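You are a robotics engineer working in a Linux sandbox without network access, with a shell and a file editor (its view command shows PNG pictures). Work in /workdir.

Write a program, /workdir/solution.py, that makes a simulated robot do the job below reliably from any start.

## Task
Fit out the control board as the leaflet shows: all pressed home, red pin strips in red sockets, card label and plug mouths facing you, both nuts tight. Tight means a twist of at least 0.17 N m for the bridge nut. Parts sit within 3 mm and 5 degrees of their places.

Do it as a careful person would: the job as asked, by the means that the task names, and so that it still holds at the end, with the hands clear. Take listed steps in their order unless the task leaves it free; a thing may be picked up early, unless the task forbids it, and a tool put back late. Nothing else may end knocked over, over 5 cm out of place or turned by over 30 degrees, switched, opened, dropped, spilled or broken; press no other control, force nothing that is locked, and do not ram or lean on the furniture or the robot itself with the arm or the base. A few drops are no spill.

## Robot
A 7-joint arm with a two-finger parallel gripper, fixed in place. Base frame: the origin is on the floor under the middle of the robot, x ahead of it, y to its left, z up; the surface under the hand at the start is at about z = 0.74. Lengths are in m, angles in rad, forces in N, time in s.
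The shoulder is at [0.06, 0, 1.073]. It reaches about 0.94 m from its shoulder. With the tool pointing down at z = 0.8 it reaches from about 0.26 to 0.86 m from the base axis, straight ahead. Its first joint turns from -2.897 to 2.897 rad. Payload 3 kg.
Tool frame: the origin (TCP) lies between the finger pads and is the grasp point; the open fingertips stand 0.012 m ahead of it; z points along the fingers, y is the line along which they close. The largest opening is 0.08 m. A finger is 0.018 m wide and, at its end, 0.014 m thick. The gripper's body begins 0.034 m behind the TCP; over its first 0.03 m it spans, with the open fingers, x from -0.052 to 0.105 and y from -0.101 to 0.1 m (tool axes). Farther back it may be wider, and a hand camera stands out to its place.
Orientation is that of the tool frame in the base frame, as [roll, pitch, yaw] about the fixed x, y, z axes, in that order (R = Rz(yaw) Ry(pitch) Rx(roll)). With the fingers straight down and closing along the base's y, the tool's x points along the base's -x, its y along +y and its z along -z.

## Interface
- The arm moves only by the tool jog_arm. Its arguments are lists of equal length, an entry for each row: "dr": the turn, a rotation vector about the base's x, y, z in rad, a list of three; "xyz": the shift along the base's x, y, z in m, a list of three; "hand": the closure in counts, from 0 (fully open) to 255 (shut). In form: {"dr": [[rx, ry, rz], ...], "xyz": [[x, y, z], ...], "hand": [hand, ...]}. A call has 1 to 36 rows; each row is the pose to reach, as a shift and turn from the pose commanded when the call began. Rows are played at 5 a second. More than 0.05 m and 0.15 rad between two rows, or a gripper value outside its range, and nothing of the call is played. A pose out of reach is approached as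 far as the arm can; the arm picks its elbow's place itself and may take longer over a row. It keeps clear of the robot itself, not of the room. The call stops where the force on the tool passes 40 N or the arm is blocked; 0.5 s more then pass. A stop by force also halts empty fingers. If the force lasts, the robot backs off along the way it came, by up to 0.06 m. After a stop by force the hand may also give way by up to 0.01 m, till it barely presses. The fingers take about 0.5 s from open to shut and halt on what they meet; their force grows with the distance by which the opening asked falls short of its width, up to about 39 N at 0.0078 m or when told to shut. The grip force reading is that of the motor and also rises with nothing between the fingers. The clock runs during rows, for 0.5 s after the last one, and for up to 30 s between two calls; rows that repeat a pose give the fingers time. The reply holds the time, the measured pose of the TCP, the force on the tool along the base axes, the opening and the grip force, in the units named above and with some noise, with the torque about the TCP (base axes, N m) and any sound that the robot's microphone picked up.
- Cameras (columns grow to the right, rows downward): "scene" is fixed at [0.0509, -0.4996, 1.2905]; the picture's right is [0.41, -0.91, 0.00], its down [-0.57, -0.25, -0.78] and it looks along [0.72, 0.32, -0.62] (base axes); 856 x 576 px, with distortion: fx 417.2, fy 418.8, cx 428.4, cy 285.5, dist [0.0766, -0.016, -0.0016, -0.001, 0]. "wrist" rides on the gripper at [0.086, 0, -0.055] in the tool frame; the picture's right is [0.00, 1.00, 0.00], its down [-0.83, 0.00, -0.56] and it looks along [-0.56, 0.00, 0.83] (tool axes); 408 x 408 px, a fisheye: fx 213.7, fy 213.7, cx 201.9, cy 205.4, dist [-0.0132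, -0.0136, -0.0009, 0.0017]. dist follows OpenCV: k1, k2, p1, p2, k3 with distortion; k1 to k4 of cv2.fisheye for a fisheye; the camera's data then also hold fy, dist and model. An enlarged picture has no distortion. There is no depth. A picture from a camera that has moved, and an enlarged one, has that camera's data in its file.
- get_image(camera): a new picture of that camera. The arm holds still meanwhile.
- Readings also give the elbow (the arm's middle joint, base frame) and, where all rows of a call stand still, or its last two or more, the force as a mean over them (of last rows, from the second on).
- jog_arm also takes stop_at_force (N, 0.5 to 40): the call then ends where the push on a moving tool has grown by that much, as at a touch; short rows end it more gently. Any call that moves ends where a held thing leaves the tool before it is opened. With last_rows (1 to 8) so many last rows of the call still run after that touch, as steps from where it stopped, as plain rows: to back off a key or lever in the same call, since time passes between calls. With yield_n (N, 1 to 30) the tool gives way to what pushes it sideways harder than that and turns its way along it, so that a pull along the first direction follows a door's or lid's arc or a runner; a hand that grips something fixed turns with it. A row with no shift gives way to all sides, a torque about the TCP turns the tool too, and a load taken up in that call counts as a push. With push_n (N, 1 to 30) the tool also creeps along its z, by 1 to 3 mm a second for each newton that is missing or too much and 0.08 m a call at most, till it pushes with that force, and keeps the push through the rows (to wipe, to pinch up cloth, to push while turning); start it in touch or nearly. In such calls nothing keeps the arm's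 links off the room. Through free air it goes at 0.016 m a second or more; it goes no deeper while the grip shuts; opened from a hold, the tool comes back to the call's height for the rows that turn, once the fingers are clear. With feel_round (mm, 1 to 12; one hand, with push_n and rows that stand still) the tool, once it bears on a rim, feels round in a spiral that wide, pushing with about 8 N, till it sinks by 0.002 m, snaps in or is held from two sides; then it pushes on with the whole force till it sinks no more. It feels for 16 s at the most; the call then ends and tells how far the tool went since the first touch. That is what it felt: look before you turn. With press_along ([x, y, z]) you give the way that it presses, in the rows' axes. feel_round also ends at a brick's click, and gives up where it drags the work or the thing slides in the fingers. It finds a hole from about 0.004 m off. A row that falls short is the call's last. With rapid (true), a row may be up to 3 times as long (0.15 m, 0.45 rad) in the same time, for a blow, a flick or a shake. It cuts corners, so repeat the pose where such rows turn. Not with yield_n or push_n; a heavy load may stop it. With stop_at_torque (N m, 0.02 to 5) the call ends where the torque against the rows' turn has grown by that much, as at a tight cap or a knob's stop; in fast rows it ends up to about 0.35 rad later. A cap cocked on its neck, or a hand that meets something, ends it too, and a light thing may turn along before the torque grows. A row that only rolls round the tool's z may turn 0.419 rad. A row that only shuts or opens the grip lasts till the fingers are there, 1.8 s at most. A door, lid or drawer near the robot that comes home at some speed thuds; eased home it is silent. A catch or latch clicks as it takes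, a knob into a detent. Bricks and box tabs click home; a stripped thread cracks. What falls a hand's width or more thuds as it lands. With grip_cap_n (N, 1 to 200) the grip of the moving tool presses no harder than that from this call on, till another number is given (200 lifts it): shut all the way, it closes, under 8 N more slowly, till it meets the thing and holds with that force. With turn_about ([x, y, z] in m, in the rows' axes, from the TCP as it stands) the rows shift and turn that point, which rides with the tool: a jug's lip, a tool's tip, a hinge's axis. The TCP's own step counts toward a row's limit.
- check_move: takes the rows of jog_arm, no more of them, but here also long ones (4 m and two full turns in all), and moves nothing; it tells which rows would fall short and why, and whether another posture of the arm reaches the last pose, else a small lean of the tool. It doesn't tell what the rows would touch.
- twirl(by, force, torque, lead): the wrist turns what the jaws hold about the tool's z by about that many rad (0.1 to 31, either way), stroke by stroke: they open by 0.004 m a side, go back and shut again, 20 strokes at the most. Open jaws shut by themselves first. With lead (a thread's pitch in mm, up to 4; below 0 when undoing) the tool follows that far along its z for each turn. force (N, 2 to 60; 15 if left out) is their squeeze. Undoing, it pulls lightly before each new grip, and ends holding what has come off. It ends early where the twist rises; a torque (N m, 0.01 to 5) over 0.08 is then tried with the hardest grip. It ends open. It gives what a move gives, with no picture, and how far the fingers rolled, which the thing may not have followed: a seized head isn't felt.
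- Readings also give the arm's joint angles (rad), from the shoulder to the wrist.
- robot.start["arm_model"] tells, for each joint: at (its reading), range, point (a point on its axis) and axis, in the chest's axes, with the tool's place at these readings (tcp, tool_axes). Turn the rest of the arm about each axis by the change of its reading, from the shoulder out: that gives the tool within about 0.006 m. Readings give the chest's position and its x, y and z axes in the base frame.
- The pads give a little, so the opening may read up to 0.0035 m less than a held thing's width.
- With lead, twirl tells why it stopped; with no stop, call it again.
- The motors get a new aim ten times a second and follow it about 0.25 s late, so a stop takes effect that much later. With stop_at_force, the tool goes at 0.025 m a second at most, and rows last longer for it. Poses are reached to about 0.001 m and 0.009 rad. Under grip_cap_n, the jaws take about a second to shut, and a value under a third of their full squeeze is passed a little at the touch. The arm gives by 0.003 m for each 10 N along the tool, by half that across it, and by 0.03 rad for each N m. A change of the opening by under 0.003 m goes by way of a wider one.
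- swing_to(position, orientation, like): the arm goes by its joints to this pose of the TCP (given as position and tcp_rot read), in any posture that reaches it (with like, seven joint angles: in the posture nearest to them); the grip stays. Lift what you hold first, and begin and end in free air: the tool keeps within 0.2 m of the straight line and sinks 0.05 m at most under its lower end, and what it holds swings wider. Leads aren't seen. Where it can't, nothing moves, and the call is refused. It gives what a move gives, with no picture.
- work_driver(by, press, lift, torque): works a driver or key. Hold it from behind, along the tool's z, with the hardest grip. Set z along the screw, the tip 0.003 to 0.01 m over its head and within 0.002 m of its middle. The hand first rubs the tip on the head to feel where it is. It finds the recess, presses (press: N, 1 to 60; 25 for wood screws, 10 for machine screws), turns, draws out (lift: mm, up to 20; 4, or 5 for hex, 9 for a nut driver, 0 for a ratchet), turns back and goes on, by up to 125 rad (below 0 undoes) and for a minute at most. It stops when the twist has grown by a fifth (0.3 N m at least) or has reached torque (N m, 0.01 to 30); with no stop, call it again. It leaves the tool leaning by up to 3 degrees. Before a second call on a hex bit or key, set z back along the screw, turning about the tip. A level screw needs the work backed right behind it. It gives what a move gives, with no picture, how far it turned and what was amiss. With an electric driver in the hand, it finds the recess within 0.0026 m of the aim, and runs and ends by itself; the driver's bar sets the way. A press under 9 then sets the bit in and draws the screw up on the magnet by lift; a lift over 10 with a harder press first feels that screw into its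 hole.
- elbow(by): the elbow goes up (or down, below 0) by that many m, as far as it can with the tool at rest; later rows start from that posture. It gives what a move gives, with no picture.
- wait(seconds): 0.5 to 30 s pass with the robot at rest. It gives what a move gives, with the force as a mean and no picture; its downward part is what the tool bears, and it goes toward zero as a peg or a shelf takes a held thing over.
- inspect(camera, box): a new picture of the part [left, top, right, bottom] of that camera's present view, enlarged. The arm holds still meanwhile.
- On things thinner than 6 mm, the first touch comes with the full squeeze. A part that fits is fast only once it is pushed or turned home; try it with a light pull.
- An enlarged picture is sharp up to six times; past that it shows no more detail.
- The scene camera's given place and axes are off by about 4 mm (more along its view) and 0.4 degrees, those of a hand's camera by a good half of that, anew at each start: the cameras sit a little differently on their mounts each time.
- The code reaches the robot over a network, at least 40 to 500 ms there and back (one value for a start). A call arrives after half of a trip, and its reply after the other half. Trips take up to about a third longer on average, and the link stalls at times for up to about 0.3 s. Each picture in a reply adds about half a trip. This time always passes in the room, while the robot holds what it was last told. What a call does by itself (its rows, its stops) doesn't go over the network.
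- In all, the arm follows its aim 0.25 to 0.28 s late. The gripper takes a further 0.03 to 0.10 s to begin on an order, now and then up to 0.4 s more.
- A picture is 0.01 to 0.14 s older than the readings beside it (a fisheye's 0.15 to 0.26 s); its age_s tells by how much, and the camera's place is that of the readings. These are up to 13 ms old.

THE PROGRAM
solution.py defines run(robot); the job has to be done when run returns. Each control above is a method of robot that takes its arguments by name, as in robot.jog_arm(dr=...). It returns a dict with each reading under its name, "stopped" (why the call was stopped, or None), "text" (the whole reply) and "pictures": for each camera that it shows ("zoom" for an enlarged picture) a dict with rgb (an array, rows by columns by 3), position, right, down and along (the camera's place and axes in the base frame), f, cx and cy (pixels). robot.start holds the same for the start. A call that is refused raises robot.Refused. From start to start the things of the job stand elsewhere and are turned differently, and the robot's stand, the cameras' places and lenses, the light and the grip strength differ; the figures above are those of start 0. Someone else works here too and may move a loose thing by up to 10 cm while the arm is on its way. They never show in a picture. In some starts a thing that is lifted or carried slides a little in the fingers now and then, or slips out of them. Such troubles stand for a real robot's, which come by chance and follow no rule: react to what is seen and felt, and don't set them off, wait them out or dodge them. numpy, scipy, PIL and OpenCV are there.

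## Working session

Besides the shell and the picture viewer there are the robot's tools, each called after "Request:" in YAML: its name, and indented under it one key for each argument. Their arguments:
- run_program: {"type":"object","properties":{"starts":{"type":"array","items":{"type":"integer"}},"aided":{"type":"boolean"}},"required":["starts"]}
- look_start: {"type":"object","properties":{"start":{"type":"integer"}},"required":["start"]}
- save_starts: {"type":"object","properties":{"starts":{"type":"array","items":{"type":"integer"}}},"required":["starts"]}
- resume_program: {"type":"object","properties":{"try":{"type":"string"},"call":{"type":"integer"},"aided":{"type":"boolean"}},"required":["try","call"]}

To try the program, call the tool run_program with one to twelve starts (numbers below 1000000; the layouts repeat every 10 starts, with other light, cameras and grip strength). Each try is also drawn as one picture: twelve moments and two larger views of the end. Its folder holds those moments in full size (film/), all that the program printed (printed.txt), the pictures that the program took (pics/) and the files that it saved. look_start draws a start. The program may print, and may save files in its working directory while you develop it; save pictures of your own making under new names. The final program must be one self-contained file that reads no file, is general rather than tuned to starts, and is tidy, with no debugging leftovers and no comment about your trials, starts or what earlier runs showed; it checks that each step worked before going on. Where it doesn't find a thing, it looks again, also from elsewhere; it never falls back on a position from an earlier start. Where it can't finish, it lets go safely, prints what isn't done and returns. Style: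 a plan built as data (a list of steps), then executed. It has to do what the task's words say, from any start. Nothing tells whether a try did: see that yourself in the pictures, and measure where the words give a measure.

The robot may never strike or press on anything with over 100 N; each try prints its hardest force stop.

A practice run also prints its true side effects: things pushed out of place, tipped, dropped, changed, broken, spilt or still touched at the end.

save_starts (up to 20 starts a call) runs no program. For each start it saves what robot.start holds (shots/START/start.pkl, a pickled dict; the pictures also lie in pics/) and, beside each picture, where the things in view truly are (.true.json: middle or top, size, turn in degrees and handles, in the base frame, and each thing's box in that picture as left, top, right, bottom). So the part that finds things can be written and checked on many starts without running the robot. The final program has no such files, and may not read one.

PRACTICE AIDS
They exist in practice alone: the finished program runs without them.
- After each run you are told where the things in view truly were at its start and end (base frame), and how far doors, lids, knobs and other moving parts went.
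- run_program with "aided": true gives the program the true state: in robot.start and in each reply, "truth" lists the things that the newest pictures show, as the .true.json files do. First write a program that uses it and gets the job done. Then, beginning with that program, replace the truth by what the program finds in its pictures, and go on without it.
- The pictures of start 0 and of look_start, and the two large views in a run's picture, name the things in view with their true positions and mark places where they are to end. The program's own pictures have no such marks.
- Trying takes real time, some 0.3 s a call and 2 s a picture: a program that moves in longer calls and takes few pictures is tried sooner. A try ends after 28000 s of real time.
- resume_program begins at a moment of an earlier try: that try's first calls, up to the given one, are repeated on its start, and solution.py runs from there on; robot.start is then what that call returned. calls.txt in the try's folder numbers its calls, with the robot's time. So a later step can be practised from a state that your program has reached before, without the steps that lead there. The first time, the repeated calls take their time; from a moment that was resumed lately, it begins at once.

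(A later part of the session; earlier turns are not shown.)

```bash
cd /workdir; cat src/70_hands.py
```

```text
# ---------------------------------------------------------------- handling things

APPROACH, HOVER = 30 * MM, 12 * MM
LIGHT, FIRM, NUT_SQUEEZE = 4, 18, 30    # N
NUT_TORQUE = 0.22                       # N m
FEELERS = np.array([(0, 0, 0), (0, 1, 0), (0, -1, 0), (1, 0, 0), (-1, 0, 0), (0, 2, 0), (0, -2, 0), (2, 0, 0), (-2, 0, 0)]) * 0.9 * MM
IN_HAND = np.array([1e-6, 1e-6, 1e-6, 2e-7, 1e-7, 0.005])
SLIDES = np.arange(0, 13, 3) * MM
SPIRALS = [0, 2, 3, 4]


class Handler:
    """Takes things, sets them down and presses them in, checking each part of that."""

    def __init__(self, arm):
        self.arm, self.world = arm, arm.world
        self.taken = None   # the move that brought the load into the hand

    def tool_for(self, T):
        """The tool's pose that gives the load a pose."""
        return T @ inverse(self.arm.load.T)

    def carried(self):
        return Thing(self.arm.load.kind, self.arm.T @ self.arm.load.T)

    def come_over(self, move):
        """Stand above a thing and see that it is still there; gives the small correction to its place."""
        arm, thing, shape = self.arm, move.thing, move.thing.kind.shape
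        arm.asked = move.opening
        arm.travel(shifted(move.start @ move.pinch.G, APPROACH * UP))
        screens = self.world.screens(thing.middle, thing)
        view = arm.close_view(thing.middle, min(shape.radius + 10 * MM, 0.06))
        T = fit(shape, thing.T, thing.views + [view], FINE, UPRIGHT, screens=screens)
        seen, off = match(shape, T, [view], screens), (apply(T, shape.middle) - thing.middle) * [1, 1, 0]
        self.world.loose.remove(thing)
        if seen.length > 40 and seen.edges < 0.45 or norm(off) > 1.5 * MM:
            raise Trouble(f"the {thing.kind.name} isn't where it was")
        return off

    def descend(self, goal, slack):
        """Go straight down to a pose, feeling for anything in the way higher than slack above it."""
        arm = self.arm
        stopped = arm.jog(arm.plumb(goal), stop_at_force=LIGHT)
        if stopped and arm.T[2, 3] - goal[2, 3] > slack:
            raise Trouble(f"something is in the hand's way: {stopped}")

    def weight(self, rows=4):
        self.arm.rest(rows)
        return -self.arm.force[2]

    def check_grip(self):
        width = self.taken.pinch.width
        if not max(0.6 * width - 1.5 * MM, 0.7 * MM) < self.arm.opening < width + 2 * MM:
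            raise Trouble(f"the grip on the {self.taken.thing.kind.name} failed")

    def lower_round(self, move, tool, empty):
        """Bring the open fingers down round a thing, close to the ground if need be but never onto it."""
        arm = self.arm
        gap = hand_gap(move.start @ move.pinch.G, self.world.heights(), finger_points(move.pinch.width, move.opening))
        self.descend(tool, 2.5 * MM)
        ground = arm.T[2, 3] if -arm.force[2] < empty - 0.8 else tool[2, 3] - max(gap, CLEARANCE / 2)
        if tool[2, 3] - ground < 2.5 * MM:
            arm.stand_off(ground, max(tool[2, 3], ground + CLEARANCE) + 0.7 * MM)

    def grip(self, move, tool, squeeze):
        """Shut the jaws; the thing is taken to have the same pose to the tool as planned, but for the tool's miss."""
        arm = self.arm
        arm.open_to(0, squeeze)
        try:
            self.check_grip()
        except Trouble:
            arm.open_to(move.opening)
            raise
        off = inverse(arm.T) @ tool
        off = pose(turn("y", np.degrees(rotvec(off[:3, :3])[1])), off[:3, 3] * [1, 0, 1])
        arm.load = Thing(move.thing.kind, off @ inverse(move.pinch.G))

    def comes_alone(self, empty):
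        """Lift the load; if its tray comes along, put both back."""
        arm, start = self.arm, self.arm.aim
        for height in (HOVER, APPROACH):
            above = shifted(start, height * UP)
            arm.play(arm.plumb(above, 3 * MM) + [above] * 2)
            if arm.load.kind is not BRIDGE and -arm.force[2] > empty + 1 and self.weight(8) > empty + 1:
                arm.jog(arm.plumb(start), stop_at_force=LIGHT)
                return False
        return True

    def take(self, move):
        """Take a thing up. One that is caught in its tray is prised out, the hand's heel holding the tray down."""
        arm, caught = self.arm, self.world.caught(move.thing)
        tool, self.taken = shifted(move.start, self.come_over(move)) @ move.pinch.G, move
        empty, ticklish = self.weight(), move.way == "table" and move.cost >= EASY_CARRY
        for _ in range(5 if caught else 1):
            self.lower_round(move, tool, empty)
            self.grip(move, tool, SOFT_SQUEEZE if ticklish else FULL_SQUEEZE)
            if caught:
                stroke = [levered(arm.aim, share) for share in np.linspace(0, 1, 19)[1:]]
                arm.play(stroke + stroke[-1:] * 3, push_n=5, press_along=[0, 0, -1])
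            if self.comes_alone(empty):
                return self.check_grip()
            arm.open_to(move.opening)
            arm.load = None
            arm.play(straight(arm.aim, shifted(tool, HOVER * UP), 3 * MM))
        self.world.snags.append(move.thing.middle)
        raise Trouble("it is caught in its tray")

    def slide(self, move):
        """Move a thing along the ground: drag it under the shut fingertips, or rake it with an open finger."""
        arm, way = self.arm, (move.goal - move.start)[:3, 3]
        tool = shifted(move.start, self.come_over(move)) @ move.pinch.G
        if move.way == "drag":
            self.descend(shifted(tool, MM * UP), 2.5 * MM)
            arm.push(LIGHT, 8)
            arm.play(straight(arm.aim, shifted(arm.aim, way), 2.5 * MM), push_n=LIGHT)
            arm.push(1, 6)
        else:
            self.lower_round(move, tool, self.weight())
            arm.play(straight(arm.aim, shifted(arm.aim, way), 2 * MM), stop_at_force=LIGHT)
            arm.play(straight(arm.aim, shifted(arm.aim, -3 * MM * unit(way))) * 2)
        arm.rise(APPROACH)

    def release(self):
        self.arm.open_to(self.taken.pinch.width + 2 * RELEASE)
        self.arm.load = None
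        self.arm.rise(APPROACH)

    def leave(self):
        """Let go of a load that rests on something, with the fingers clear of the ground."""
        arm, width = self.arm, self.taken.pinch.width
        if hand_gap(arm.T, self.world.heights(), finger_points(width, width + 2 * RELEASE)) < 1.2 * MM:
            arm.stand_off(arm.T[2, 3])
        self.release()

    def set_down(self, goal):
        arm = self.arm
        arm.travel(shifted(self.tool_for(goal), APPROACH * UP))
        self.check_grip()
        self.descend(shifted(self.tool_for(goal), 1.5 * MM * UP), 15 * MM)
        arm.push(2, 8)
        self.leave()

    def check_load(self, view):
        """Follow a thing that has slid down in the fingers; a view from nearly straight above can't tell that."""
        arm, load = self.arm, self.carried()
        if degrees_between(load.middle - view.eye, -UP) < 30:
            return
        shape, closing = load.kind.shape, arm.T[:3, 1]
        axes = np.c_[np.cross(closing, UP), closing, UP]
        fits = (fit(shape, shifted(load.T, -slide * UP), [view], np.r_[ROUGH, FINE], IN_HAND, axes) for slide in SLIDES)
        planned, *others = (match(shape, T, [view]) for T in fits)
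        best = max(planned, *others, key=lambda seen: seen.score + (0.3 * abs(seen.score) + 15) * (seen is planned))
        if best.edges < 0.45:
            raise Trouble(f"the {load.kind.name} doesn't sit right in the fingers")
        if best.T[2, 3] < load.T[2, 3] - 1.5 * MM:
            arm.load.T = inverse(arm.T) @ best.T

    def check_fixture(self, fixture, view):
        """See that a board or tray has stayed in place; gives the little that it is off."""
        load, shape = self.carried(), fixture.kind.shape
        screens = self.world.screens(load.middle, fixture) + [(load.T, *load.kind.shape.core)]
        T = fit(shape, fixture.T, [view], np.r_[ROUGH[3:], FINE], ON_TABLE * [1, 1, 1e-5, 1, 1, 1], screens=screens)
        if match(shape, T, [view], screens).edges < 0.55 or norm((T - fixture.T)[:3, 3]) > 1.5 * MM:
            fixture.exact = False
            raise Trouble(f"the {fixture.kind.name} isn't where it was")
        return (T - fixture.T)[:3, 3]

    def hover(self, mouth, fixture=None):
        """Bring the load over an opening and look at both; gives the load's pose at the mouth."""
        arm = self.arm
        arm.travel(self.tool_for(shifted(mouth, HOVER * UP)))
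        self.check_grip()
        view = arm.close_view(self.carried().middle - 0.5 * HOVER * UP, min(arm.load.kind.shape.radius + 16 * MM, 0.06))
        self.check_load(view)
        return shifted(mouth, self.check_fixture(fixture, view)) if fixture else mouth

    def slip_in(self, seat, depth, enough, fixture=None):
        """Feel the load into a roomy opening whose mouth is depth above its seat, till it has sunk far enough."""
        arm, mouth = self.arm, self.hover(shifted(seat, depth * UP), fixture)
        for feeler in FEELERS:
            self.descend(self.tool_for(shifted(mouth, mouth[:3, :3] @ feeler * [1, 1, 0] + 1.5 * MM * UP)), 6 * MM)
            arm.push(LIGHT, 8 + int(enough / MM))
            if mouth[2, 3] - self.carried().T[2, 3] > enough:
                arm.push(2, 6, yield_n=1)
                return
            arm.push(1, 4)
            arm.rise(3 * MM)
        raise Trouble(f"the {arm.load.kind.name} doesn't go in")

    def is_fast(self):
        """Whether the load withstands a light pull; if not, it has come up a little."""
        arm = self.arm
        return bool(arm.jog(arm.plumb(shifted(arm.aim, 9 * MM * UP), 1.5 * MM), stop_at_force=2.5))

    def press_home(self, seat, depth):
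        """Press the load into its socket, and let go once it has snapped in or sticks in the right place."""
        arm = self.arm
        for spiral in SPIRALS:
            mouth = self.hover(shifted(seat, depth * UP), self.world.fixtures[BOARD])
            arm.sounds = ""
            self.descend(self.tool_for(shifted(mouth, 1.5 * MM * UP)), 6 * MM)
            if spiral:
                arm.jog([arm.aim] * 10, push_n=FIRM, press_along=[0, 0, -1], feel_round=spiral)
            else:
                arm.push(6, 6, yield_n=1)
                arm.push(FIRM, 14, yield_n=1)
            arm.push(2, 8, yield_n=1)
            if "snap" in arm.sounds or norm((self.carried().T - mouth)[:2, 3]) < 1.8 * MM and self.is_fast():
                return self.release()
            arm.rise(HOVER)
        raise Trouble(f"the {arm.load.kind.name} doesn't go in")

    def come_down_on(self, point, yaw, opening):
        """Bring the empty hand straight above a point, with a yaw or its reverse; gives its pose at the point."""
        arm, heights = self.arm, self.world.heights()
        tools = sorted((pose(downward(yaw + flip), point) for flip in (0, 180)), key=lambda T: degrees_apart(T, arm.T))
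        above = shifted(tools[0], APPROACH * UP)
        arm.asked = opening
        if norm((above - arm.T)[:2, 3]) < 0.03 and degrees_apart(above, arm.T) < 26:
            arm.play(straight(arm.aim, above, 8 * MM))
            return tools[0]
        tool = next((T for T in tools if heights.gap(apply(T, BODY_POINTS), heights.wide) > 0 and arm.chain.reaches(T, heights)), tools[0])
        arm.travel(shifted(tool, APPROACH * UP))
        return tool

    def press_top(self, thing):
        """Press on a thing in its socket with the shut fingertips, so that it sits square; says whether it is home."""
        arm = self.arm
        top = apply(thing.T, [0, 0, thing.kind.shape.corners[:, 2].max()]) + FINGERTIP * UP
        tool = self.come_down_on(top, heading(thing.T[:3, 0]), 0)
        arm.play(arm.plumb(shifted(tool, 10 * MM * UP), 5 * MM)[:-2])
        if arm.jog(arm.plumb(shifted(tool, -4 * MM * UP), 1.3 * MM), stop_at_force=LIGHT):
            arm.push(6, 4, yield_n=1)
            arm.push(FIRM, 10, yield_n=1)
            arm.push(2, 6, yield_n=1)
        excess = arm.T[2, 3] - top[2]
        arm.rise(APPROACH)
        return abs(excess) < 1.8 * MM

    def tighten(self, nut):
        """Run a nut that sits on its stud down to its seat, till the twist rises."""
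        arm, grip = self.arm, apply(nut.T, [0, 0, 16.5 * MM])
        if not arm.load:
            self.descend(self.come_down_on(grip, heading(grip), 36 * MM), 2.5 * MM)
        stud = arm.T[:2, 3]
        for _ in range(6):
            stopped = arm.heed(arm.robot.twirl(by=25, force=NUT_SQUEEZE, torque=NUT_TORQUE, lead=1))
            arm.asked, arm.load = arm.opening, None
            if "torque asked" in str(stopped):
                return arm.rise(APPROACH)
            if arm.opening < 25 * MM or norm((arm.T[:3, 3] - grip)[:2]) > 8 * MM:
                break
            self.descend(pose(downward(yaw_of(arm.T)), (*stud, grip[2])), 2.5 * MM)
        raise Trouble("it doesn't come tight")

    def put_back(self):
        """Stand the load in the holder that it came from."""
        self.slip_in(self.taken.start, 6 * MM, 3 * MM)
        self.leave()

    def set_aside(self):
        move = self.taken
        place = spare_place(self.world, self.arm.chain, move.thing, move.start, inverse(self.arm.load.T), move.opening)
        self.set_down(move.start if place is None else place)

    def lower(self):
        """Let go of the load where it first touches something below."""
        arm = self.arm
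        arm.jog(arm.plumb(shifted(arm.aim, (self.world.level - arm.T[2, 3]) * UP)), stop_at_force=LIGHT)
        self.leave()

    def clear_hand(self):
        """Leave the load in the safest place that can be had, and lift the hand clear."""
        arm = self.arm
        arm.jog([arm.aim] * 3)
        if arm.load and arm.opening > 0.5 * MM and not self.is_fast():
            held = arm.load.kind.holders and self.taken.thing.tilt < 45
            for way in [self.put_back] * bool(held) + [self.set_aside, self.lower]:
                with suppress(Trouble):
                    if arm.load and arm.opening > 0.5 * MM:
                        arm.rise(HOVER)
                        way()
        if arm.load:
            arm.asked, arm.load = min(self.taken.pinch.width + 2 * RELEASE, WIDEST), None
            arm.jog([arm.aim] * 3)
        arm.jog(arm.plumb(shifted(arm.aim, APPROACH * UP), 4 * MM), grip_cap_n=FULL_SQUEEZE)
```

```bash
cd /workdir; cat src/60_plan.py
```

```text
# ---------------------------------------------------------------- choosing grips

CLEARANCE, RELEASE = 0.8 * MM, 3 * MM
JAW_ROOM = {5 * MM: 0, 3 * MM: 0.6, 1.8 * MM: 1.6}  # between each open pad and the thing, and what that costs
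SAFE_COVER = 0.42   # the share of a thing that has to be between the pads lest an askew squeeze flip it away
EASY_FIT, EASY_TURN, EASY_CARRY, DARING = 3, 9.2, 6, 30  # what a move may cost


@lru_cache(None)
def profile(kind, axis):
    """A kind seen along one of its axes: a grid of points, and how far it extends each way at each of them."""
    corners, across = kind.shape.corners, np.arange(3) != axis
    lines = [spaced(a, b, kind.shape.step / 3) if keep else [0] for a, b, keep in zip(corners.min(0), corners.max(0), across)]
    points = np.stack(np.meshgrid(*lines), -1).reshape(-1, 3)
    lo, hi = np.full(len(points), np.inf), np.full(len(points), -np.inf)
    for solid in kind.solids:
        middle, half = (solid.lo + solid.hi) / 2, (solid.hi - solid.lo) / 2
        inside = (np.abs(points - middle) <= half)[:, across].all(1)
        depth = np.full(len(points), half[axis])
        if solid.round and axis < 2:
            depth = np.sqrt(np.maximum(half[0] ** 2 - (points - middle)[:, 1 - axis] ** 2, 0))
        lo[inside] = np.minimum(lo, middle[axis] - depth)[inside]
        hi[inside] = np.maximum(hi, middle[axis] + depth)[inside]
    return points[hi > lo], lo[hi > lo], hi[hi > lo]


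@dataclass
class Pinch:
    """How the pads meet a kind when the tool stands at G in the kind's frame."""
    G: np.ndarray
    area: float = 0.0           # of the smaller of the two contacts, in mm squared
    width: float = 0.0
    centre: np.ndarray = None   # of the contacts

    @classmethod
    def at(cls, kind, G):
        axis = np.abs(G[:3, 1]).argmax()
        points, lo, hi = profile(kind, axis)
        x, z = ((points - G[:3, 3]) @ G[:3, [0, 2]]).T
        outside = np.maximum(np.abs(x) - PAD.hi[0], np.maximum(z - PAD.hi[2], PAD.lo[2] - z))
        near, under = outside < 0.7 * MM, outside < 0
        if not under.any() or z.min() < PALM.hi[2] + 5 * MM:
            return cls(G)
        bottom, top = lo[near].min(), hi[near].max()
        touched = min(under & (hi > top - 0.6 * MM), under & (lo < bottom + 0.6 * MM), key=np.count_nonzero)
        if not touched.any() or top - bottom > WIDEST - 12 * MM:
            return cls(G)
        G = G.copy()
        G[axis, 3] = (bottom + top) / 2
        return cls(G, np.count_nonzero(touched) * (kind.step / 3) ** 2, top - bottom, points[touched].mean(0))


def closing_along(axis, degrees):
    """The tool's attitude in a kind's frame when it closes along one of the kind's axes and is turned about it."""
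    return np.roll(np.eye(3), axis - 1, 0) @ turn("y", degrees)


@lru_cache(None)
def pinches(kind, axis, degrees):
    """The fullest pinch at each offset along the pads."""
    R = closing_along(axis, degrees)
    extent = (kind.shape.corners - kind.shape.middle) @ R
    reach = min(extent[:, 0].max(), 0.06)
    found = []
    for offset in np.linspace(-1, 1, 9) * reach:
        depths = np.arange(extent[:, 2].min() + 3 * MM, extent[:, 2].max() + 6 * MM, MM) - FINGERTIP
        options = [Pinch.at(kind, pose(R, kind.shape.middle + R @ [offset, 0, depth])) for depth in depths]
        fullest = max(option.area for option in options)
        found += [option for option in options if option.area > 0.97 * fullest][:1]
    return found


@dataclass
class Move:
    """Take a thing, which has the pose start once the jaws have shut, and bring it to the pose goal."""
    thing: Thing
    start: np.ndarray
    pinch: Pinch
    opening: float
    goal: np.ndarray
    way: str    # into its "socket", into a "holder", onto the "table", or by a "drag" or a "rake"
    cost: float = 0.0


def tilt_of(R):
    return degrees_between(R[:3, 2], -UP)


def levered(tool, share):
    """A leaning tool, leant further by a share of the stroke that prises a thing out."""
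    return tool @ pose(turn("y", share * 18))


def safe_lean(kind, R, hinge):
    """How far a kind that stands in attitude R may lean about a level hinge and still drop back on its feet."""
    corners = (kind.shape.corners - kind.shape.middle) @ R.T
    feet = corners[corners[:, 2] < corners[:, 2].min() + MM]
    return 0.62 * np.degrees(np.arctan2(np.abs(feet @ np.cross(hinge, UP)).max(), -feet[0, 2]))


def breadth(thing, tool):
    """The opening that just spans a thing."""
    return 2 * np.abs(apply(inverse(tool) @ thing.T, thing.kind.shape.corners)[:, 1]).max()


def attitudes(thing, axes):
    """Ways to shut the jaws on a thing: its pose afterwards, the closing axis and the tool's turn about that."""
    spins = (0,)
    if thing.kind.round:
        spins = (heading(thing.T[2]) + 90,) if 30 < thing.tilt < 150 else range(0, 180, 15)
    for spin, axis in itertools.product(spins, axes):
        T = thing.T @ pose(turn("z", spin))
        closing = T[:3, axis]
        if abs(closing[2]) * np.ptp(thing.kind.shape.corners[:, axis]) < MM and abs(closing[2]) < 0.45:
            T = turned(T, least_turn(closing, closing * [1, 1, 0]), thing.middle)
        for degrees in range(0, 360, 3):
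            if abs(closing[2]) < 0.45 and tilt_of(T[:3, :3] @ closing_along(axis, degrees)) < 56:
                yield T, axis, degrees


def carrying(kind):
    """The cost of a grip that only has to carry the thing."""
    return lambda pinch: np.inf if pinch.area < 8 else (
        16 / np.sqrt(pinch.area) + 2 * norm(pinch.centre - kind.shape.middle) / kind.shape.radius)


def spare_place(world, chain, thing, start, G, opening):
    """A pose on the bare table for a thing that was taken up from the pose start, with the tool at G in its frame."""
    heights = world.heights(thing)
    for spot, yaw in itertools.product(world.free_spots(thing), (0, 180, 90, -90)):
        goal = resting(thing.kind, turn("z", yaw - yaw_of(start @ G)) @ start[:3, :3], spot)
        lift = max(CLEARANCE - hand_gap(goal @ G, heights, finger_points(0, opening)), 0)
        clear = heights.gap(apply(goal, thing.kind.shape.cloud), heights.wide) > -2 * MM
        if clear and lift < 8 * MM and chain.reaches(goal @ G, heights):
            return shifted(goal, lift * UP)
    return None


class Planner:
    """Finds the next move that brings a thing nearer to its seat on the board."""

    def __init__(self, world, chain):
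        self.world, self.chain = world, chain
        self.seat, self.reached, self.prospects, self.chosen = None, {}, {}, []

    def next_move(self, things, seat):
        """The simplest move for one of some like things; failing all, one that clears a neighbour away.

        A tactic that was chosen three times in a row comes last.
        """
        self.seat, self.reached, self.prospects = seat, {}, {}
        tactics = [(self.direct, EASY_FIT), (self.stand_up, EASY_TURN), (self.restage, EASY_CARRY), (self.drag, EASY_CARRY),
                   (self.direct, DARING), (self.stand_up, DARING), (self.restage, DARING), (self.prise, DARING),
                   (self.snatch, DARING)]
        for tactic, limit in sorted(tactics, key=lambda tactic: self.chosen[-3:] == [tactic] * 3):
            for thing in things:
                fitting = bool(self.world.caught(thing)) == (tactic == self.prise)
                if fitting and (move := tactic(thing, self.world.heights(thing), limit)):
                    self.chosen.append((tactic, limit))
                    return move
        for other in sorted(self.world.loose, key=lambda other: norm(other.middle - things[0].middle)):
            if other not in things and norm(other.middle - things[0].middle) < other.kind.shape.radius + 0.07:
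                if move := self.restage(other, self.world.heights(other), DARING, onward=False):
                    return move
        return None

    def reaches(self, T, heights):
        if self.chain.spare(T) < 0:
            return False
        key = (np.round(T[:3, :3] * 10).astype(int).tobytes(), np.round(T[:3, 3] / 0.02).astype(int).tobytes())
        if key not in self.reached:
            self.reached[key] = self.chain.reaches(T, heights) and self.chain.posture(shifted(T, 0.05 * UP)) is not None
        return self.reached[key]

    def promising(self, kind, T, heights):
        """Whether there is an easy move for a thing that was set down so."""
        thing = Thing(kind, pose(settled(kind, T), T[:3, 3]), True)
        key = np.round(thing.T * 500).astype(int).tobytes()
        if key not in self.prospects:
            self.prospects[key] = self.direct(thing, heights, EASY_FIT) or self.stand_up(thing, heights, EASY_TURN)
        return self.prospects[key]

    def options(self, thing, heights, axes, goals, worth):
        """Grips that seem to leave room for the hand, each with its goals, the cheapest first."""
        options, shape = [], thing.kind.shape
        for (T, axis, degrees), flip in itertools.product(attitudes(thing, axes), (0, 180)):
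            G = pose(closing_along(axis, degrees) @ turn("z", flip), shape.middle)
            if self.chain.spare(T @ G) > -shape.radius and heights.gap(apply(T @ G, BODY_POINTS)) > -shape.radius:
                cost, ends = tilt_of(T @ G) / 25, sorted(goals(T, G), key=lambda end: end[0])
                options += [(cost + ends[0][0] + worth(pinch), cost, T, pinch.G @ pose(turn("z", flip)), pinch.width, ends)
                            for pinch in pinches(thing.kind, axis, degrees) if ends]
        return sorted(options, key=lambda option: option[0])

    def search(self, thing, heights, limit, way, axes, goals, worth, look_ahead=False):
        """The cheapest move to one of goals(T, G), which are (cost, pose); worth(pinch) is a grip's cost."""
        kind, best = thing.kind, None
        clearance = CLEARANCE if thing.tilt > 45 else 2 * CLEARANCE
        for least, base, T, G, width, ends in self.options(thing, heights, axes, goals, worth):
            if least > limit - 0.2 * bool(best):
                break
            span = breadth(thing, T @ G)
            if span > WIDEST - 10 * MM:
                continue
            gaps = {room: hand_gap(T @ G, heights, finger_points(width, span + 2 * room)) for room in JAW_ROOM}
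            room = next(room for room in JAW_ROOM if min(gaps[room], clearance) > min(max(gaps.values()), clearance) - 0.3 * MM)
            G = inverse(T) @ shifted(T @ G, max(clearance - gaps[room], 0) * UP)
            base += JAW_ROOM[room]
            if base + ends[0][0] + worth(Pinch.at(kind, G)) > limit or not self.reaches(T @ G, heights):
                continue
            for extra, goal in ends:
                gap = hand_gap(goal @ G, heights, finger_points(width, width + 2 * RELEASE))
                pinch = Pinch.at(kind, inverse(goal) @ shifted(goal @ G, max(CLEARANCE - gap, 0) * UP))
                if (base + extra + worth(pinch) < limit and self.reaches(goal @ pinch.G, heights)
                        and hand_gap(T @ pinch.G, heights, finger_points(pinch.width, span + 2 * room)) > CLEARANCE / 2
                        and (not look_ahead or self.promising(kind, goal, heights))):
                    limit = base + extra + worth(pinch)
                    best = Move(thing, T, pinch, span + 2 * room, goal, way, limit)
                    break
        return best

    def direct(self, thing, heights, limit):
        """Straight into the socket, with a full grip across the thing's depth."""
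        kind = thing.kind
        seats = [self.seat @ pose(turn("z", spin)) for spin in range(0, 360, 30 if kind.round else 360 if kind.handed else 180)]
        length = np.ptp(kind.shape.corners[:, 0])
        fullest = min(pinches(kind, 1, 180), key=lambda pinch: abs(pinch.G[0, 3])).area

        def goals(_, G):
            return [(tilt_of(G) / 10, seat) for seat in seats if tilt_of(G) < (1 if kind in (NUT, BRIDGE) else 25)]

        def worth(pinch):
            if pinch.area < 0.4 * fullest or abs(pinch.centre[0]) > 0.17 * length:
                return np.inf
            return 4 * max(1 - pinch.area / fullest, 0) + 13 * abs(pinch.centre[0]) / length

        return self.search(thing, heights, limit, "socket", [1], goals, worth) if thing.tilt < 60 else None

    def stand_up(self, thing, heights, limit):
        """Turn a lying thing over: onto its feet, into a holder in a tray, or at least part of the way."""
        if thing.tilt < 45:
            return None
        kind, spots = thing.kind, list(itertools.islice(self.world.free_spots(thing), 2))
        holding = bool(kind.holders) and thing.tilt < 135
        seats = [shifted(T, -depth * UP) @ pose(turn("z", spin)) for T, depth in self.world.holders(kind) for spin in (0, 180)
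                 if heights.at(apply(T, kind.shape.corners * [1, 1, 0])).max() < T[2, 3] + 1.5 * MM]
        downs = [down for down in kind.downs if degrees_between(down, -UP) < (1 if holding else thing.tilt - 40)]

        def goals(T, G):
            closing, found = T[:3, :3] @ G[:3, 1], []
            level = least_turn(closing, closing * [1, 1, 0]) @ T[:3, :3]
            for down in [level @ down for down in downs if abs(down @ G[:3, 1]) < 0.1 and level[2] @ down < 0.8]:
                R, hinge = least_turn(down, -UP) @ level, unit(np.cross(down, -UP))
                for lean in np.arange(0, 10 if holding else safe_lean(kind, R, hinge), 3):
                    leaning = rotmat(-np.radians(lean) * hinge) @ R
                    tool = leaning @ G[:3, :3]
                    cost = lean / 4 + tilt_of(tool) / 25 + degrees_between(R[:, 2], UP) / 90
                    if tilt_of(tool) > (42 if tool[2, 0] < 0 else 55):
                        continue
                    if holding:
                        found += [(cost, seat @ pose(R.T @ leaning)) for seat in seats]
                    else:
                        found += [(cost + abs(yaw) / 200 + k, resting(kind, turn("z", yaw - yaw_of(tool)) @ leaning, spot))
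                                  for k, spot in enumerate(spots) for yaw in (0, 45, -45, 90, -90)]
            return found

        return self.search(thing, heights, limit, "holder" if holding else "table", range(3), goals, carrying(kind), holding)

    def restage(self, thing, heights, limit, onward=True):
        """Lay a thing on the bare table, the thin card on a perch; if it is to go onward, where it can be taken the right way."""
        kind, spots = thing.kind, itertools.islice(self.world.free_spots(thing), 3)
        if kind.holders and thing.tilt < 45:
            return None
        if kind is CARD:
            spots = self.world.perches()
        stages = [(k, resting(kind, turn("z", yaw) @ settled(kind, thing.T), spot))
                  for k, spot in enumerate(spots) for yaw in range(0, 360, 30)]
        stages = [(k, T) for k, T in stages if heights.gap(apply(T, kind.shape.cloud), heights.far) > -13 * MM
                  and inset_in(self.world.table, apply(T, kind.shape.corners)).min() > 0.06]

        def goals(_, G):
            return [(k / 2 + abs(wrapped(yaw_of(stage @ G))) / 200, stage) for k, stage in stages]

        look_ahead = onward and (thing.tilt < 45 or limit < DARING)
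        return self.search(thing, heights, limit, "table", range(3), goals, carrying(kind), look_ahead)

    def prise(self, thing, heights, limit):
        """Take a thing that is caught in a tray with the hand so low that its heel can bear on that tray; each time another way."""
        moves = []
        for (T, axis, degrees), flip in itertools.product(attitudes(thing, (1, 0)), (0, 180)):
            tool = T @ pose(closing_along(axis, degrees) @ turn("z", flip), thing.kind.shape.middle)
            if abs(np.degrees(np.arcsin(tool[2, 0])) - 52) > 1.5 or self.world.floor(apply(tool, HEEL)) <= self.world.level:
                continue
            span = breadth(thing, tool)
            tool = shifted(tool, (CLEARANCE - hand_gap(tool, heights, finger_points(span, span + 8 * MM))) * UP)
            pinch = Pinch.at(thing.kind, inverse(T) @ tool)
            if carrying(thing.kind)(pinch) < limit and self.reaches(tool, heights) and self.reaches(levered(tool, 1), heights):
                moves.append(Move(thing, T, pinch, span + 8 * MM, spare_place(self.world, self.chain, thing, T, pinch.G, span), "table"))
        moves = [move for move in moves if move.goal is not None]
        return moves[(self.world.caught(thing) - 1) % len(moves)] if moves else None

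    def snatch(self, thing, heights, limit):
        """Take a thing that is nearly out of reach any way at all and lay it on the bare table, or else rake it nearer."""
        cloud, outward = apply(thing.T, thing.kind.shape.cloud), unit((thing.middle - self.chain.points[0]) * [1, 1, 0])

        def grip(lean_x, lean_y, yaw, *offset):
            T = pose(rotmat(np.radians([lean_x, lean_y, 0])) @ downward(yaw), thing.middle) @ pose(p=np.array(offset) * MM)
            local = apply(inverse(T), cloud)
            between = (np.abs(local[:, 0]) < PAD.hi[0]) & (local[:, 2] > PAD.lo[2]) & (local[:, 2] < PAD.hi[2])
            return T, between, local[between, 1], breadth(thing, T) + 6 * MM

        def cost(values):
            T, between, across, opening = grip(*values)
            fingers, body = apply(T, finger_points(0, opening)[::3]), apply(T, BODY_POINTS)
            sunk = np.r_[heights.at(fingers, heights.near) - fingers[:, 2], heights.at(body, heights.wide) - body[:, 2]]
            beyond = -values[4] * MM * T[:3, 1] @ outward > 6 * MM
            faults = (np.clip(sunk / MM + 1.5, 0, 3).sum() / 10 + max(-self.chain.spare(T), 0) / MM
                      + max(opening - WIDEST, 0) / MM + 50 * max((0.2 if beyond else SAFE_COVER) - between.mean(), 0))
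            if faults or not self.reaches(T, heights):
                return limit + 1 + faults
            askew = np.degrees(np.arccos(min(np.abs(T[:3, 1] @ thing.T[:3, :3]).max(), 1)))
            return (2 / between.mean() + askew / 10 + abs(across.mean()) / (10 * MM) + 6 * abs(T[2, 1])
                    + 3 * ramp(self.chain.spare(T), 6 * MM, 0))

        bounds = [(-55, 55), (-55, 55), (-180, 180), (-14, 14), (-30, 30), (-20, 8)]
        best = differential_evolution(cost, bounds, strategy="rand1bin", maxiter=110, popsize=11, recombination=0.9, tol=0, polish=False)
        if best.fun > limit:
            return None
        tool, between, across, opening = grip(*best.x)
        if between.mean() < SAFE_COVER:
            return self.rake(thing, heights, tool, opening, -np.sign(across.mean()) * unit(tool[:3, 1] * [1, 1, 0]))
        start = shifted(thing.T, -across.mean() * tool[:3, 1])
        pinch = Pinch(inverse(start) @ tool, between.sum(), np.ptp(across))
        goal = spare_place(self.world, self.chain, thing, start, pinch.G, opening)
        return None if goal is None else Move(thing, start, pinch, opening, goal, "table", max(best.fun, EASY_CARRY))

    def rake(self, thing, heights, tool, opening, inward):
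        """Draw a thing along with the inside of one open finger, veering toward the fingertip so that it stays on the pad."""
        cloud, fingers, tipward = apply(thing.T, thing.kind.shape.cloud), finger_points(opening), unit(tool[:3, 2] * [1, 1, 0])
        for length, veer in itertools.product((33, 24, 15), (0.2, 0.1, 0, -0.2, -0.4)):
            way = np.outer(np.arange(3, length + 1, 3) * MM, unit(inward + veer * tipward))
            if (all(hand_gap(shifted(tool, shift), heights, fingers) > 0 for shift in way)
                    and heights.gap(cloud + way[:, None], heights.near).min() > -MM):
                return Move(thing, thing.T, Pinch(inverse(thing.T) @ tool), opening, shifted(thing.T, way[-1]), "rake")
        return None

    def drag(self, thing, heights, limit):
        """Slide a flat thing under the shut fingertips to where the jaws fit round it."""
        cloud, tips = apply(thing.T, thing.kind.shape.cloud), finger_points(0)
        if np.ptp(cloud[:, 2]) > 9 * MM:
            return None
        over = np.r_[thing.middle[:2], cloud[:, 2].max() + FINGERTIP]
        tools = [pose(downward(yaw), over) @ pose(p=(x * MM, y * MM, 0))
                 for x, y in sorted(itertools.product((0, -3.5, 3.5, -7, 7), (0, -6, 6, -12, 12)), key=lambda at: np.hypot(*at))
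                 for yaw in sorted(range(-180, 180, 15), key=abs)]
        tools = [T for T in tools if hand_gap(T, heights, tips) > 2 * MM and self.reaches(T, heights)]
        ring = np.array([radius * MM * bearing(a) for radius in range(12, 40, 3) for a in range(0, 360, 10)])
        ways = [np.outer(np.arange(3, length + 1, 3) * MM, bearing(a)) for length in (12, 21, 30, 45, 60) for a in range(0, 360, 15)]
        ways = [way for way in ways if heights.gap(cloud + way[:, None]).min() > -MM
                and heights.gap(cloud + way[-1], heights.near) > -MM]
        ways.sort(key=lambda way: np.mean(heights.at(thing.middle + way[-1] + ring) > thing.middle[2]) + norm(way[-1]))
        for way in ways[:40:2] if tools else ():
            tool = next((T for T in tools if all(hand_gap(shifted(T, shift), heights, tips) > 2 * MM for shift in way[::-2])), None)
            goal = shifted(thing.T, way[-1])
            if tool is not None and self.restage(Thing(thing.kind, goal, True), heights, limit - 0.5):
                return Move(thing, thing.T, Pinch(inverse(thing.T) @ tool), 0, goal, "drag")
        return None
```

```bash
cd /workdir; cat src/90_job.py; cat src/20_models.py
```

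```text
# ---------------------------------------------------------------- the job

@dataclass(eq=False)
class Step:
    """A kind of part and its place on the board, in mm: the height of the socket's mouth, and of the part's tips once home."""
    kind: Kind
    x: float
    y: float
    mouth: float
    home: float


PLAN = [
    *[Step(BLUE_DRIVER, x, DRIVER_ROW, 20.6, 14.4) for x in (-75, -45, -15, 15)],
    *[Step(GOLD_DRIVER, x, DRIVER_ROW, 20.6, 14.4) for x in (45, 75)],
    *[Step(kind, x, FUSE_ROW, 20.9, 14.6) for kind, x in zip(FUSES, COLUMNS)],
    *[Step(PLUG, x, PLUG_ROW, 20.9, 12.9) for x in COLUMNS],
    Step(STICK, 94, -46, 19.3, 13.2),
    Step(CARD, 88, -2, 23.9, 11.8),
    Step(RADIO, 55, -42, 20.5, 14.3),
    Step(RELAY, 16, -44, 21, 13.3),
    Step(BRIDGE, 0, DRIVER_ROW, STUD, SHOULDER),
    *[Step(NUT, POST * side, DRIVER_ROW, STUD, 46.8) for side in SIDES],
]
MOVES_PER_STEP, SEARCHES_PER_STEP = 20, 4


def sits_at(thing, seat):
    """Whether a loose thing stands in or on its socket, the right way round."""
    square = degrees_apart(thing.T, seat) < 12 if thing.kind.handed else alike(thing.kind, thing.T, seat, 12)
    return square and norm((thing.T - seat)[:2, 3]) < 2 * MM and thing.T[2, 3] - seat[2, 3] < 7 * MM


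class Job:
    def __init__(self, robot):
        self.world = World()
        self.arm = Arm(robot, self.world)
        self.lookout, self.handler = Lookout(self.arm), Handler(self.arm)
        self.planner = Planner(self.world, self.arm.chain)
        self.stale = True       # whether the table needs looking over
        self.hints = []         # points where the part of the present step may have been left
        self.begun = False      # whether it has been brought to its socket and not yet been made fast
        self.searches = 0       # how often it has been looked for in vain

    def seat(self, step):
        return self.world.fixtures[BOARD].T @ pose(p=np.array([step.x, step.y, step.home]) * MM)

    def carry_out(self, step):
        """Work at a step till it is done; says whether it is. Whatever goes wrong, the hand is cleared and the table looked over."""
        self.hints, self.begun, self.searches = [], False, 0
        for _ in range(MOVES_PER_STEP):
            try:
                if self.advance(step):
                    return True
            except Exception as trouble:
                print(f"{step.kind.name}: {trouble}")
                self.stale = True
                self.handler.clear_hand()
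            if self.searches > SEARCHES_PER_STEP:
                break
        return False

    def candidates(self, step):
        """The loose things that will do for a step, with their poses and the board's made sure of."""
        world = self.world
        if self.stale or not any(thing.kind is step.kind for thing in world.loose):
            self.lookout.survey(self.hints)
            self.stale = False
        things = [thing for thing in world.loose if thing.kind is step.kind]
        if not things:
            self.searches += 1
            raise Trouble("not in sight")
        for thing in [world.fixtures[BOARD], *things]:
            if not thing.exact:
                self.lookout.examine(thing)
        return things

    def advance(self, step):
        """Make one move toward a step's end; says whether that is reached."""
        things, seat = self.candidates(step), self.seat(step)
        seated = [thing for thing in things if sits_at(thing, seat)]
        if seated and (self.begun or step.kind is NUT):
            self.begun = False
            self.world.loose.remove(seated[0])
            self.finish(Thing(step.kind, min(seat, reversed_pose(seat), key=lambda T: degrees_apart(T, seated[0].T)), True))
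            return True
        move = self.planner.next_move(things, seat)
        if move is None:
            self.world.loose = [thing for thing in self.world.loose if thing not in things]
            self.hints, self.searches = [thing.middle for thing in things], self.searches + 1
            raise Trouble("no way to take hold of it")
        if move.way != "socket":
            self.rearrange(move)
            return False
        self.handler.take(move)
        self.hints, self.begun = [apply(seat, step.kind.shape.middle)], True
        self.insert(move.goal, (step.mouth - step.home) * MM)
        self.finish(Thing(step.kind, move.goal, True))
        return True

    def rearrange(self, move):
        """Bring a thing to where it can be taken better, and see how it has come to lie."""
        handler, kind = self.handler, move.thing.kind
        if move.way in ("drag", "rake"):
            handler.slide(move)
        elif move.way == "holder":
            depth = self.world.holders(kind)[0][1]
            handler.take(move)
            handler.slip_in(move.goal, depth, depth / 2)
            handler.leave()
        else:
            handler.take(move)
            handler.set_down(move.goal)
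        if kind is BRIDGE:
            self.world.loose.append(Thing(kind, pose(settled(kind, move.goal), move.goal[:3, 3])))
        else:
            self.lookout.take_stock([Place(apply(move.goal, kind.shape.middle))])

    def insert(self, seat, depth):
        handler, board = self.handler, self.world.fixtures[BOARD]
        if self.arm.load.kind is NUT:
            handler.slip_in(seat, depth, 3 * MM, board)
        elif self.arm.load.kind is BRIDGE:
            handler.slip_in(seat, depth, depth - 3 * MM, board)
            handler.release()
        else:
            handler.press_home(seat, depth)

    def finish(self, thing):
        """Make fast a thing that sits in its place, and see that it is so."""
        self.world.fitted.append(thing)
        try:
            if not self.made_fast(thing):
                raise Trouble("it doesn't sit right")
        except Exception:
            self.world.fitted.remove(thing)
            raise

    def made_fast(self, thing):
        handler, lookout = self.handler, self.lookout
        if thing.kind is NUT:
            self.world.fixtures[BOARD].exact = False
            handler.tighten(thing)
            lookout.examine(self.world.fixtures[BOARD])
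        if thing.kind in (NUT, BRIDGE):
            return lookout.sits_right(thing)
        for doubted in (False, True, True):
            home = handler.press_top(thing)
            if home and lookout.sits_right(thing, doubted):
                return True
        return home and "snap" in self.arm.sounds


def run(robot):
    job = Job(robot)
    for number, step in enumerate(PLAN):
        if not job.carry_out(step):
            print("Not done:", ", ".join(step.kind.name for step in PLAN[number:]))
            return
    print("The board is fitted out.")


# ---------------------------------------------------------------- the kit, in mm
# A part's origin lies under its middle, level with its pins' tips. Its axes are the board's once it is
# fitted: x to the right, y to the back, z up. The board's and the trays' origins lie on the table.

DRIVER_ROW, FUSE_ROW, PLUG_ROW = 40, -4, -46
COLUMNS = (-90, -56, -22)
DECK, POST, SHOULDER, STUD = 12, 106, 42.5, 60
TRAY_FLOOR, HOLDER_TOP = 4, 12.5
LEAFLET_LEAN = 28.7


def pin_strips(row):
    strips = [box("red", 0, row, 20.25, 2.65, 6.1, 8.9), box("black", 0, -row, 20.25, 2.65, 6.1, 8.9)]
    return strips + [box("any", 2.54 * (k - 3.5), s * row, 0.7, 0.7, 0, 6.1) for k in range(8) for s in SIDES]


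def driver(colour):
    sink = [box(colour, 0, 0, 13.95, 11.95, 10.4, 12.6)]
    sink += [box(colour, 3.145 * k, 0, 1.4, 11.95, 12.6, 21.9) for k in range(-2, 3)]
    return sink + [box("any", 0, 0, 20.3, 12.5, 8.9, 10.4)] + pin_strips(6.35)


def fuse(colour):
    body = [box(colour, 0, 0, 18.2, 4.5, 6.2, 16.5, 0.4), box(colour, 0, 0, 19.1, 5.4, 16.5, 18.4, 0.3)]
    return body + [box("metal", 4.6 * s, 0, 5, 1, 0, 6.2) for s in SIDES]


def plug():
    solids = [box("green", 0, 0, 16.6, 13, 8, 23, 0.8), box("green", 0, 0, 14, 7, 0, 8, 0.5)]
    for s in SIDES:
        solids += [disc("metal", 3.8 * s, 0, 3.35, 23, 23.35), box("black", 3.8 * s, -6.55, 5, 0.1, 11.5, 17.5)]
    return solids


def relay():
    blades = [box("metal", 5 * s, 4.5 * t, 5, 0.8, 0, 7.6) for s in SIDES for t in SIDES]
    return [box("white", 0, 0, 23, 16, 7.6, 29.6, 0.8)] + blades


def radio():
    return [box("metal", 0, 0, 18, 14, 10.4, 16.35, 0.4), box("black", 0, 0, 26, 18, 8.9, 10.4)] + pin_strips(8.9)


def card():
    label = [box("metal", 0, -1.1, 20, 0.1, 19.7, 30.2), box("red", 0, -1.1, 20, 0.1, 15, 19.7)]
    return [box("blue", 0, 0, 24, 2.1, 0, 32, 0.2)] + label


def stick():
    return [box("purple", 0, 0, 15.8, 7.9, 6, 38.3, 1.6), box("metal", 0, 0, 8.4, 2.4, 0, 6)]


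def nut():
    return [disc("metal", 0, 0, 23.2, 3.1, 13.1), disc("metal", 0, 0, 12, 0, 3.1), disc("any", 0, 0, 6.6, 13.1, 13.1)]


def bridge():
    solids = [box("orange", 0, 0, 232, 44, 0, 4.3)]
    for s in SIDES:
        solids += [box("black", 45 * s, 0, 39.7, 39.7, 4.3, 14.4), disc("any", POST * s, 0, 6.2, 4.3, 4.3)]
    return solids


def board():
    solids = [box("green", 0, 0, 230, 135, 2, DECK), box("black", 30, -2, 19.65, 19.65, DECK, 13.4),
              box("metal", 94, -46, 12.15, 6.1, DECK, 19.3), box("metal", 88, -2, 27.8, 5.8, DECK, 23.9)]
    for s, strip in zip(SIDES, ("black", "red")):
        solids += [box("black", 0, 76.5 * s, 249.5, 2.6, 0, 15.7), box("black", 123.45 * s, 0, 2.6, 150.4, 0, 15.7),
                   disc("yellow", POST * s, DRIVER_ROW, 10.7, DECK, SHOULDER),
                   disc("yellow", POST * s, DRIVER_ROW, 4.5, SHOULDER, STUD),
                   box("black", 16, -44 + 4.5 * s, 18.5, 4.3, DECK, 21),
                   box(strip, 55, -42 + 9 * s, 22, 4.76, DECK, 20.5)]
        solids += [box(strip, x, DRIVER_ROW + 6.35 * s, 22.15, 4.72, DECK, 20.6) for x in range(-75, 76, 30)]
    for x in range(-75, 76, 30):
        solids += [box("white", x, 63.1, 13, 5.1, DECK, 19.4),
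                   box("blue" if x < 30 else "yellow", x, 56, 18.35, 4.55, DECK, DECK)]
    for x, colour in zip(COLUMNS, ("red", "blue", "yellow")):
        solids += [box("black", x, FUSE_ROW, 18.05, 4.63, DECK, 20.9), box(colour, x, FUSE_ROW, 26.4, 9.4, DECK, DECK),
                   box("green", x, PLUG_ROW, 17.8, 10.8, DECK, 20.9)]
    return solids


def tray(holders, rails=()):
    solids = [box("grey", 0, 0, 244, 244, 0, TRAY_FLOOR)]
    for s in SIDES:
        solids += [box("grey", 0, 123.5 * s, 250, 3, 0, 10.5, 1), box("grey", 123.5 * s, 0, 3, 244, 0, 10.5, 1)]
    for x, y, wide, deep, top in holders:
        solids += [box("grey", x, y, wide, deep, TRAY_FLOOR, top), box("any", x, y, wide - 4.3, deep - 4.4, top, top)]
    return solids + [box("grey", x, -70, 8, 52, TRAY_FLOOR, 14) for x in rails]


DRIVER_HOLDERS = [(x, y + 6.35 * s, 24, 6.9, HOLDER_TOP) for x in (-75, 0, 75) for y in (80, 10) for s in SIDES]
FUSE_HOLDERS = [(x, 80, 20.1, 6.8, HOLDER_TOP) for x in (-90, -30, 30)]
CARD_HOLDER, STICK_HOLDER = (30, -70, 30, 8, 16), (88, -70, 14.2, 8.2, 11.2)
PLUG_HOLDERS = [(x, 5, 19.8, 12.9, HOLDER_TOP) for x in (-90, -30, 30)]
OTHER_HOLDERS = [(x, -70 + row * s, wide, 6.9, HOLDER_TOP) for x, row, wide in ((-90, 4.5, 21), (-30, 9, 24)) for s in SIDES]


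@dataclass(eq=False)
class Kind:
    name: str
    solids: list
    handed: bool = False        # whether its front differs from its back
    holders: list = ()          # trays and their holders that it stands in, if it can't stand on the table
    step: float = 1.5

    @cached_property
    def shape(self):
        return Shape(self.solids, self.step * MM)

    @cached_property
    def sketches(self):
        return Sketches(self.shape)

    @cached_property
    def downs(self):
        """The directions, in its own frame, that can point down when it lies still on a table."""
        planes = ConvexHull(self.shape.corners - self.shape.middle).equations
        feet = -planes[:, :3] * planes[:, 3:]
        return np.unique(planes[(feet @ planes[:, :3].T + planes[:, 3] < 1e-9).all(1), :3].round(6), axis=0)

    @property
    def tongue(self):
        """How far it goes into a socket, in mm."""
        return min([solid.lo[2] / MM for solid in self.solids if solid.lo[2] > 0] + [12])

    @property
    def round(self):
        return self.solids[0].round


BOARD = Kind("board", board(), step=2.5)
DRIVER_TRAY = Kind("driver tray", tray(DRIVER_HOLDERS, (-75, 75)), step=2.5)
FITTINGS_TRAY = Kind("fittings tray", tray(FUSE_HOLDERS + PLUG_HOLDERS + OTHER_HOLDERS + [CARD_HOLDER, STICK_HOLDER]), step=2.5)
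BLADE_SLOTS = [(FITTINGS_TRAY, holder) for holder in FUSE_HOLDERS] + [(DRIVER_TRAY, holder) for holder in DRIVER_HOLDERS[::2]]
BLUE_DRIVER = Kind("blue driver", driver("blue"), True)
GOLD_DRIVER = Kind("gold driver", driver("yellow"), True)
FUSES = [Kind(colour + " fuse", fuse(colour), holders=BLADE_SLOTS) for colour in ("red", "blue", "yellow")]
PLUG = Kind("plug", plug(), True)
RELAY = Kind("relay", relay())
RADIO = Kind("radio module", radio(), True)
CARD = Kind("memory card", card(), True, [(FITTINGS_TRAY, CARD_HOLDER)])
STICK = Kind("memory stick", stick(), holders=[(FITTINGS_TRAY, STICK_HOLDER)])
NUT = Kind("nut", nut())
BRIDGE = Kind("fan bridge", bridge(), step=3)
COLOURLESS = (RELAY, RADIO, NUT)
LEAFLET = Kind("leaflet", [box("any", 0, 1, 420, 2, 0, 295)], step=8)
LEAFLET_FOOT = Kind("leaflet's foot", [box("any", 0, 95, 420, 194, 0, 6)], step=20)


@dataclass(eq=False)
class Thing:
    kind: Kind
    T: np.ndarray
    exact: bool = False         # whether its pose comes from a close look
    views: list = field(default_factory=list)

    @property
    def middle(self):
        return apply(self.T, self.kind.shape.middle)

    @property
    def tilt(self):
        return degrees_between(self.T[:3, 2], UP)


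# The hand in the tool's frame, in mm.

def span(x, y, z):
    return Solid("any", np.array([min(x), min(y), min(z)]) * MM, np.array([max(x), max(y), max(z)]) * MM)


FINGERTIP = 12.3 * MM
PAD = span((-9, 9), (0, 14.5), (-6, 12.3))
FINGER = [PAD, span((-10.5, 10.5), (8, 21), (-14, -4)), span((-10.5, 10.5), (8, 28), (-34, -12))]
PALM = span((-21, 21), (-102, 102), (-100, -34))
HAND = [PALM, span((-53, -20), (-16, 16), (-95, -47)), span((70, 104), (-15, 15), (-90, -56.5)),
        span((20, 75), (-8, 8), (-100, -62))]
HEEL = np.array([-53, 0, -47]) * MM
WRIST = span((-52, 52), (-90, 52), (-260, -100))
```

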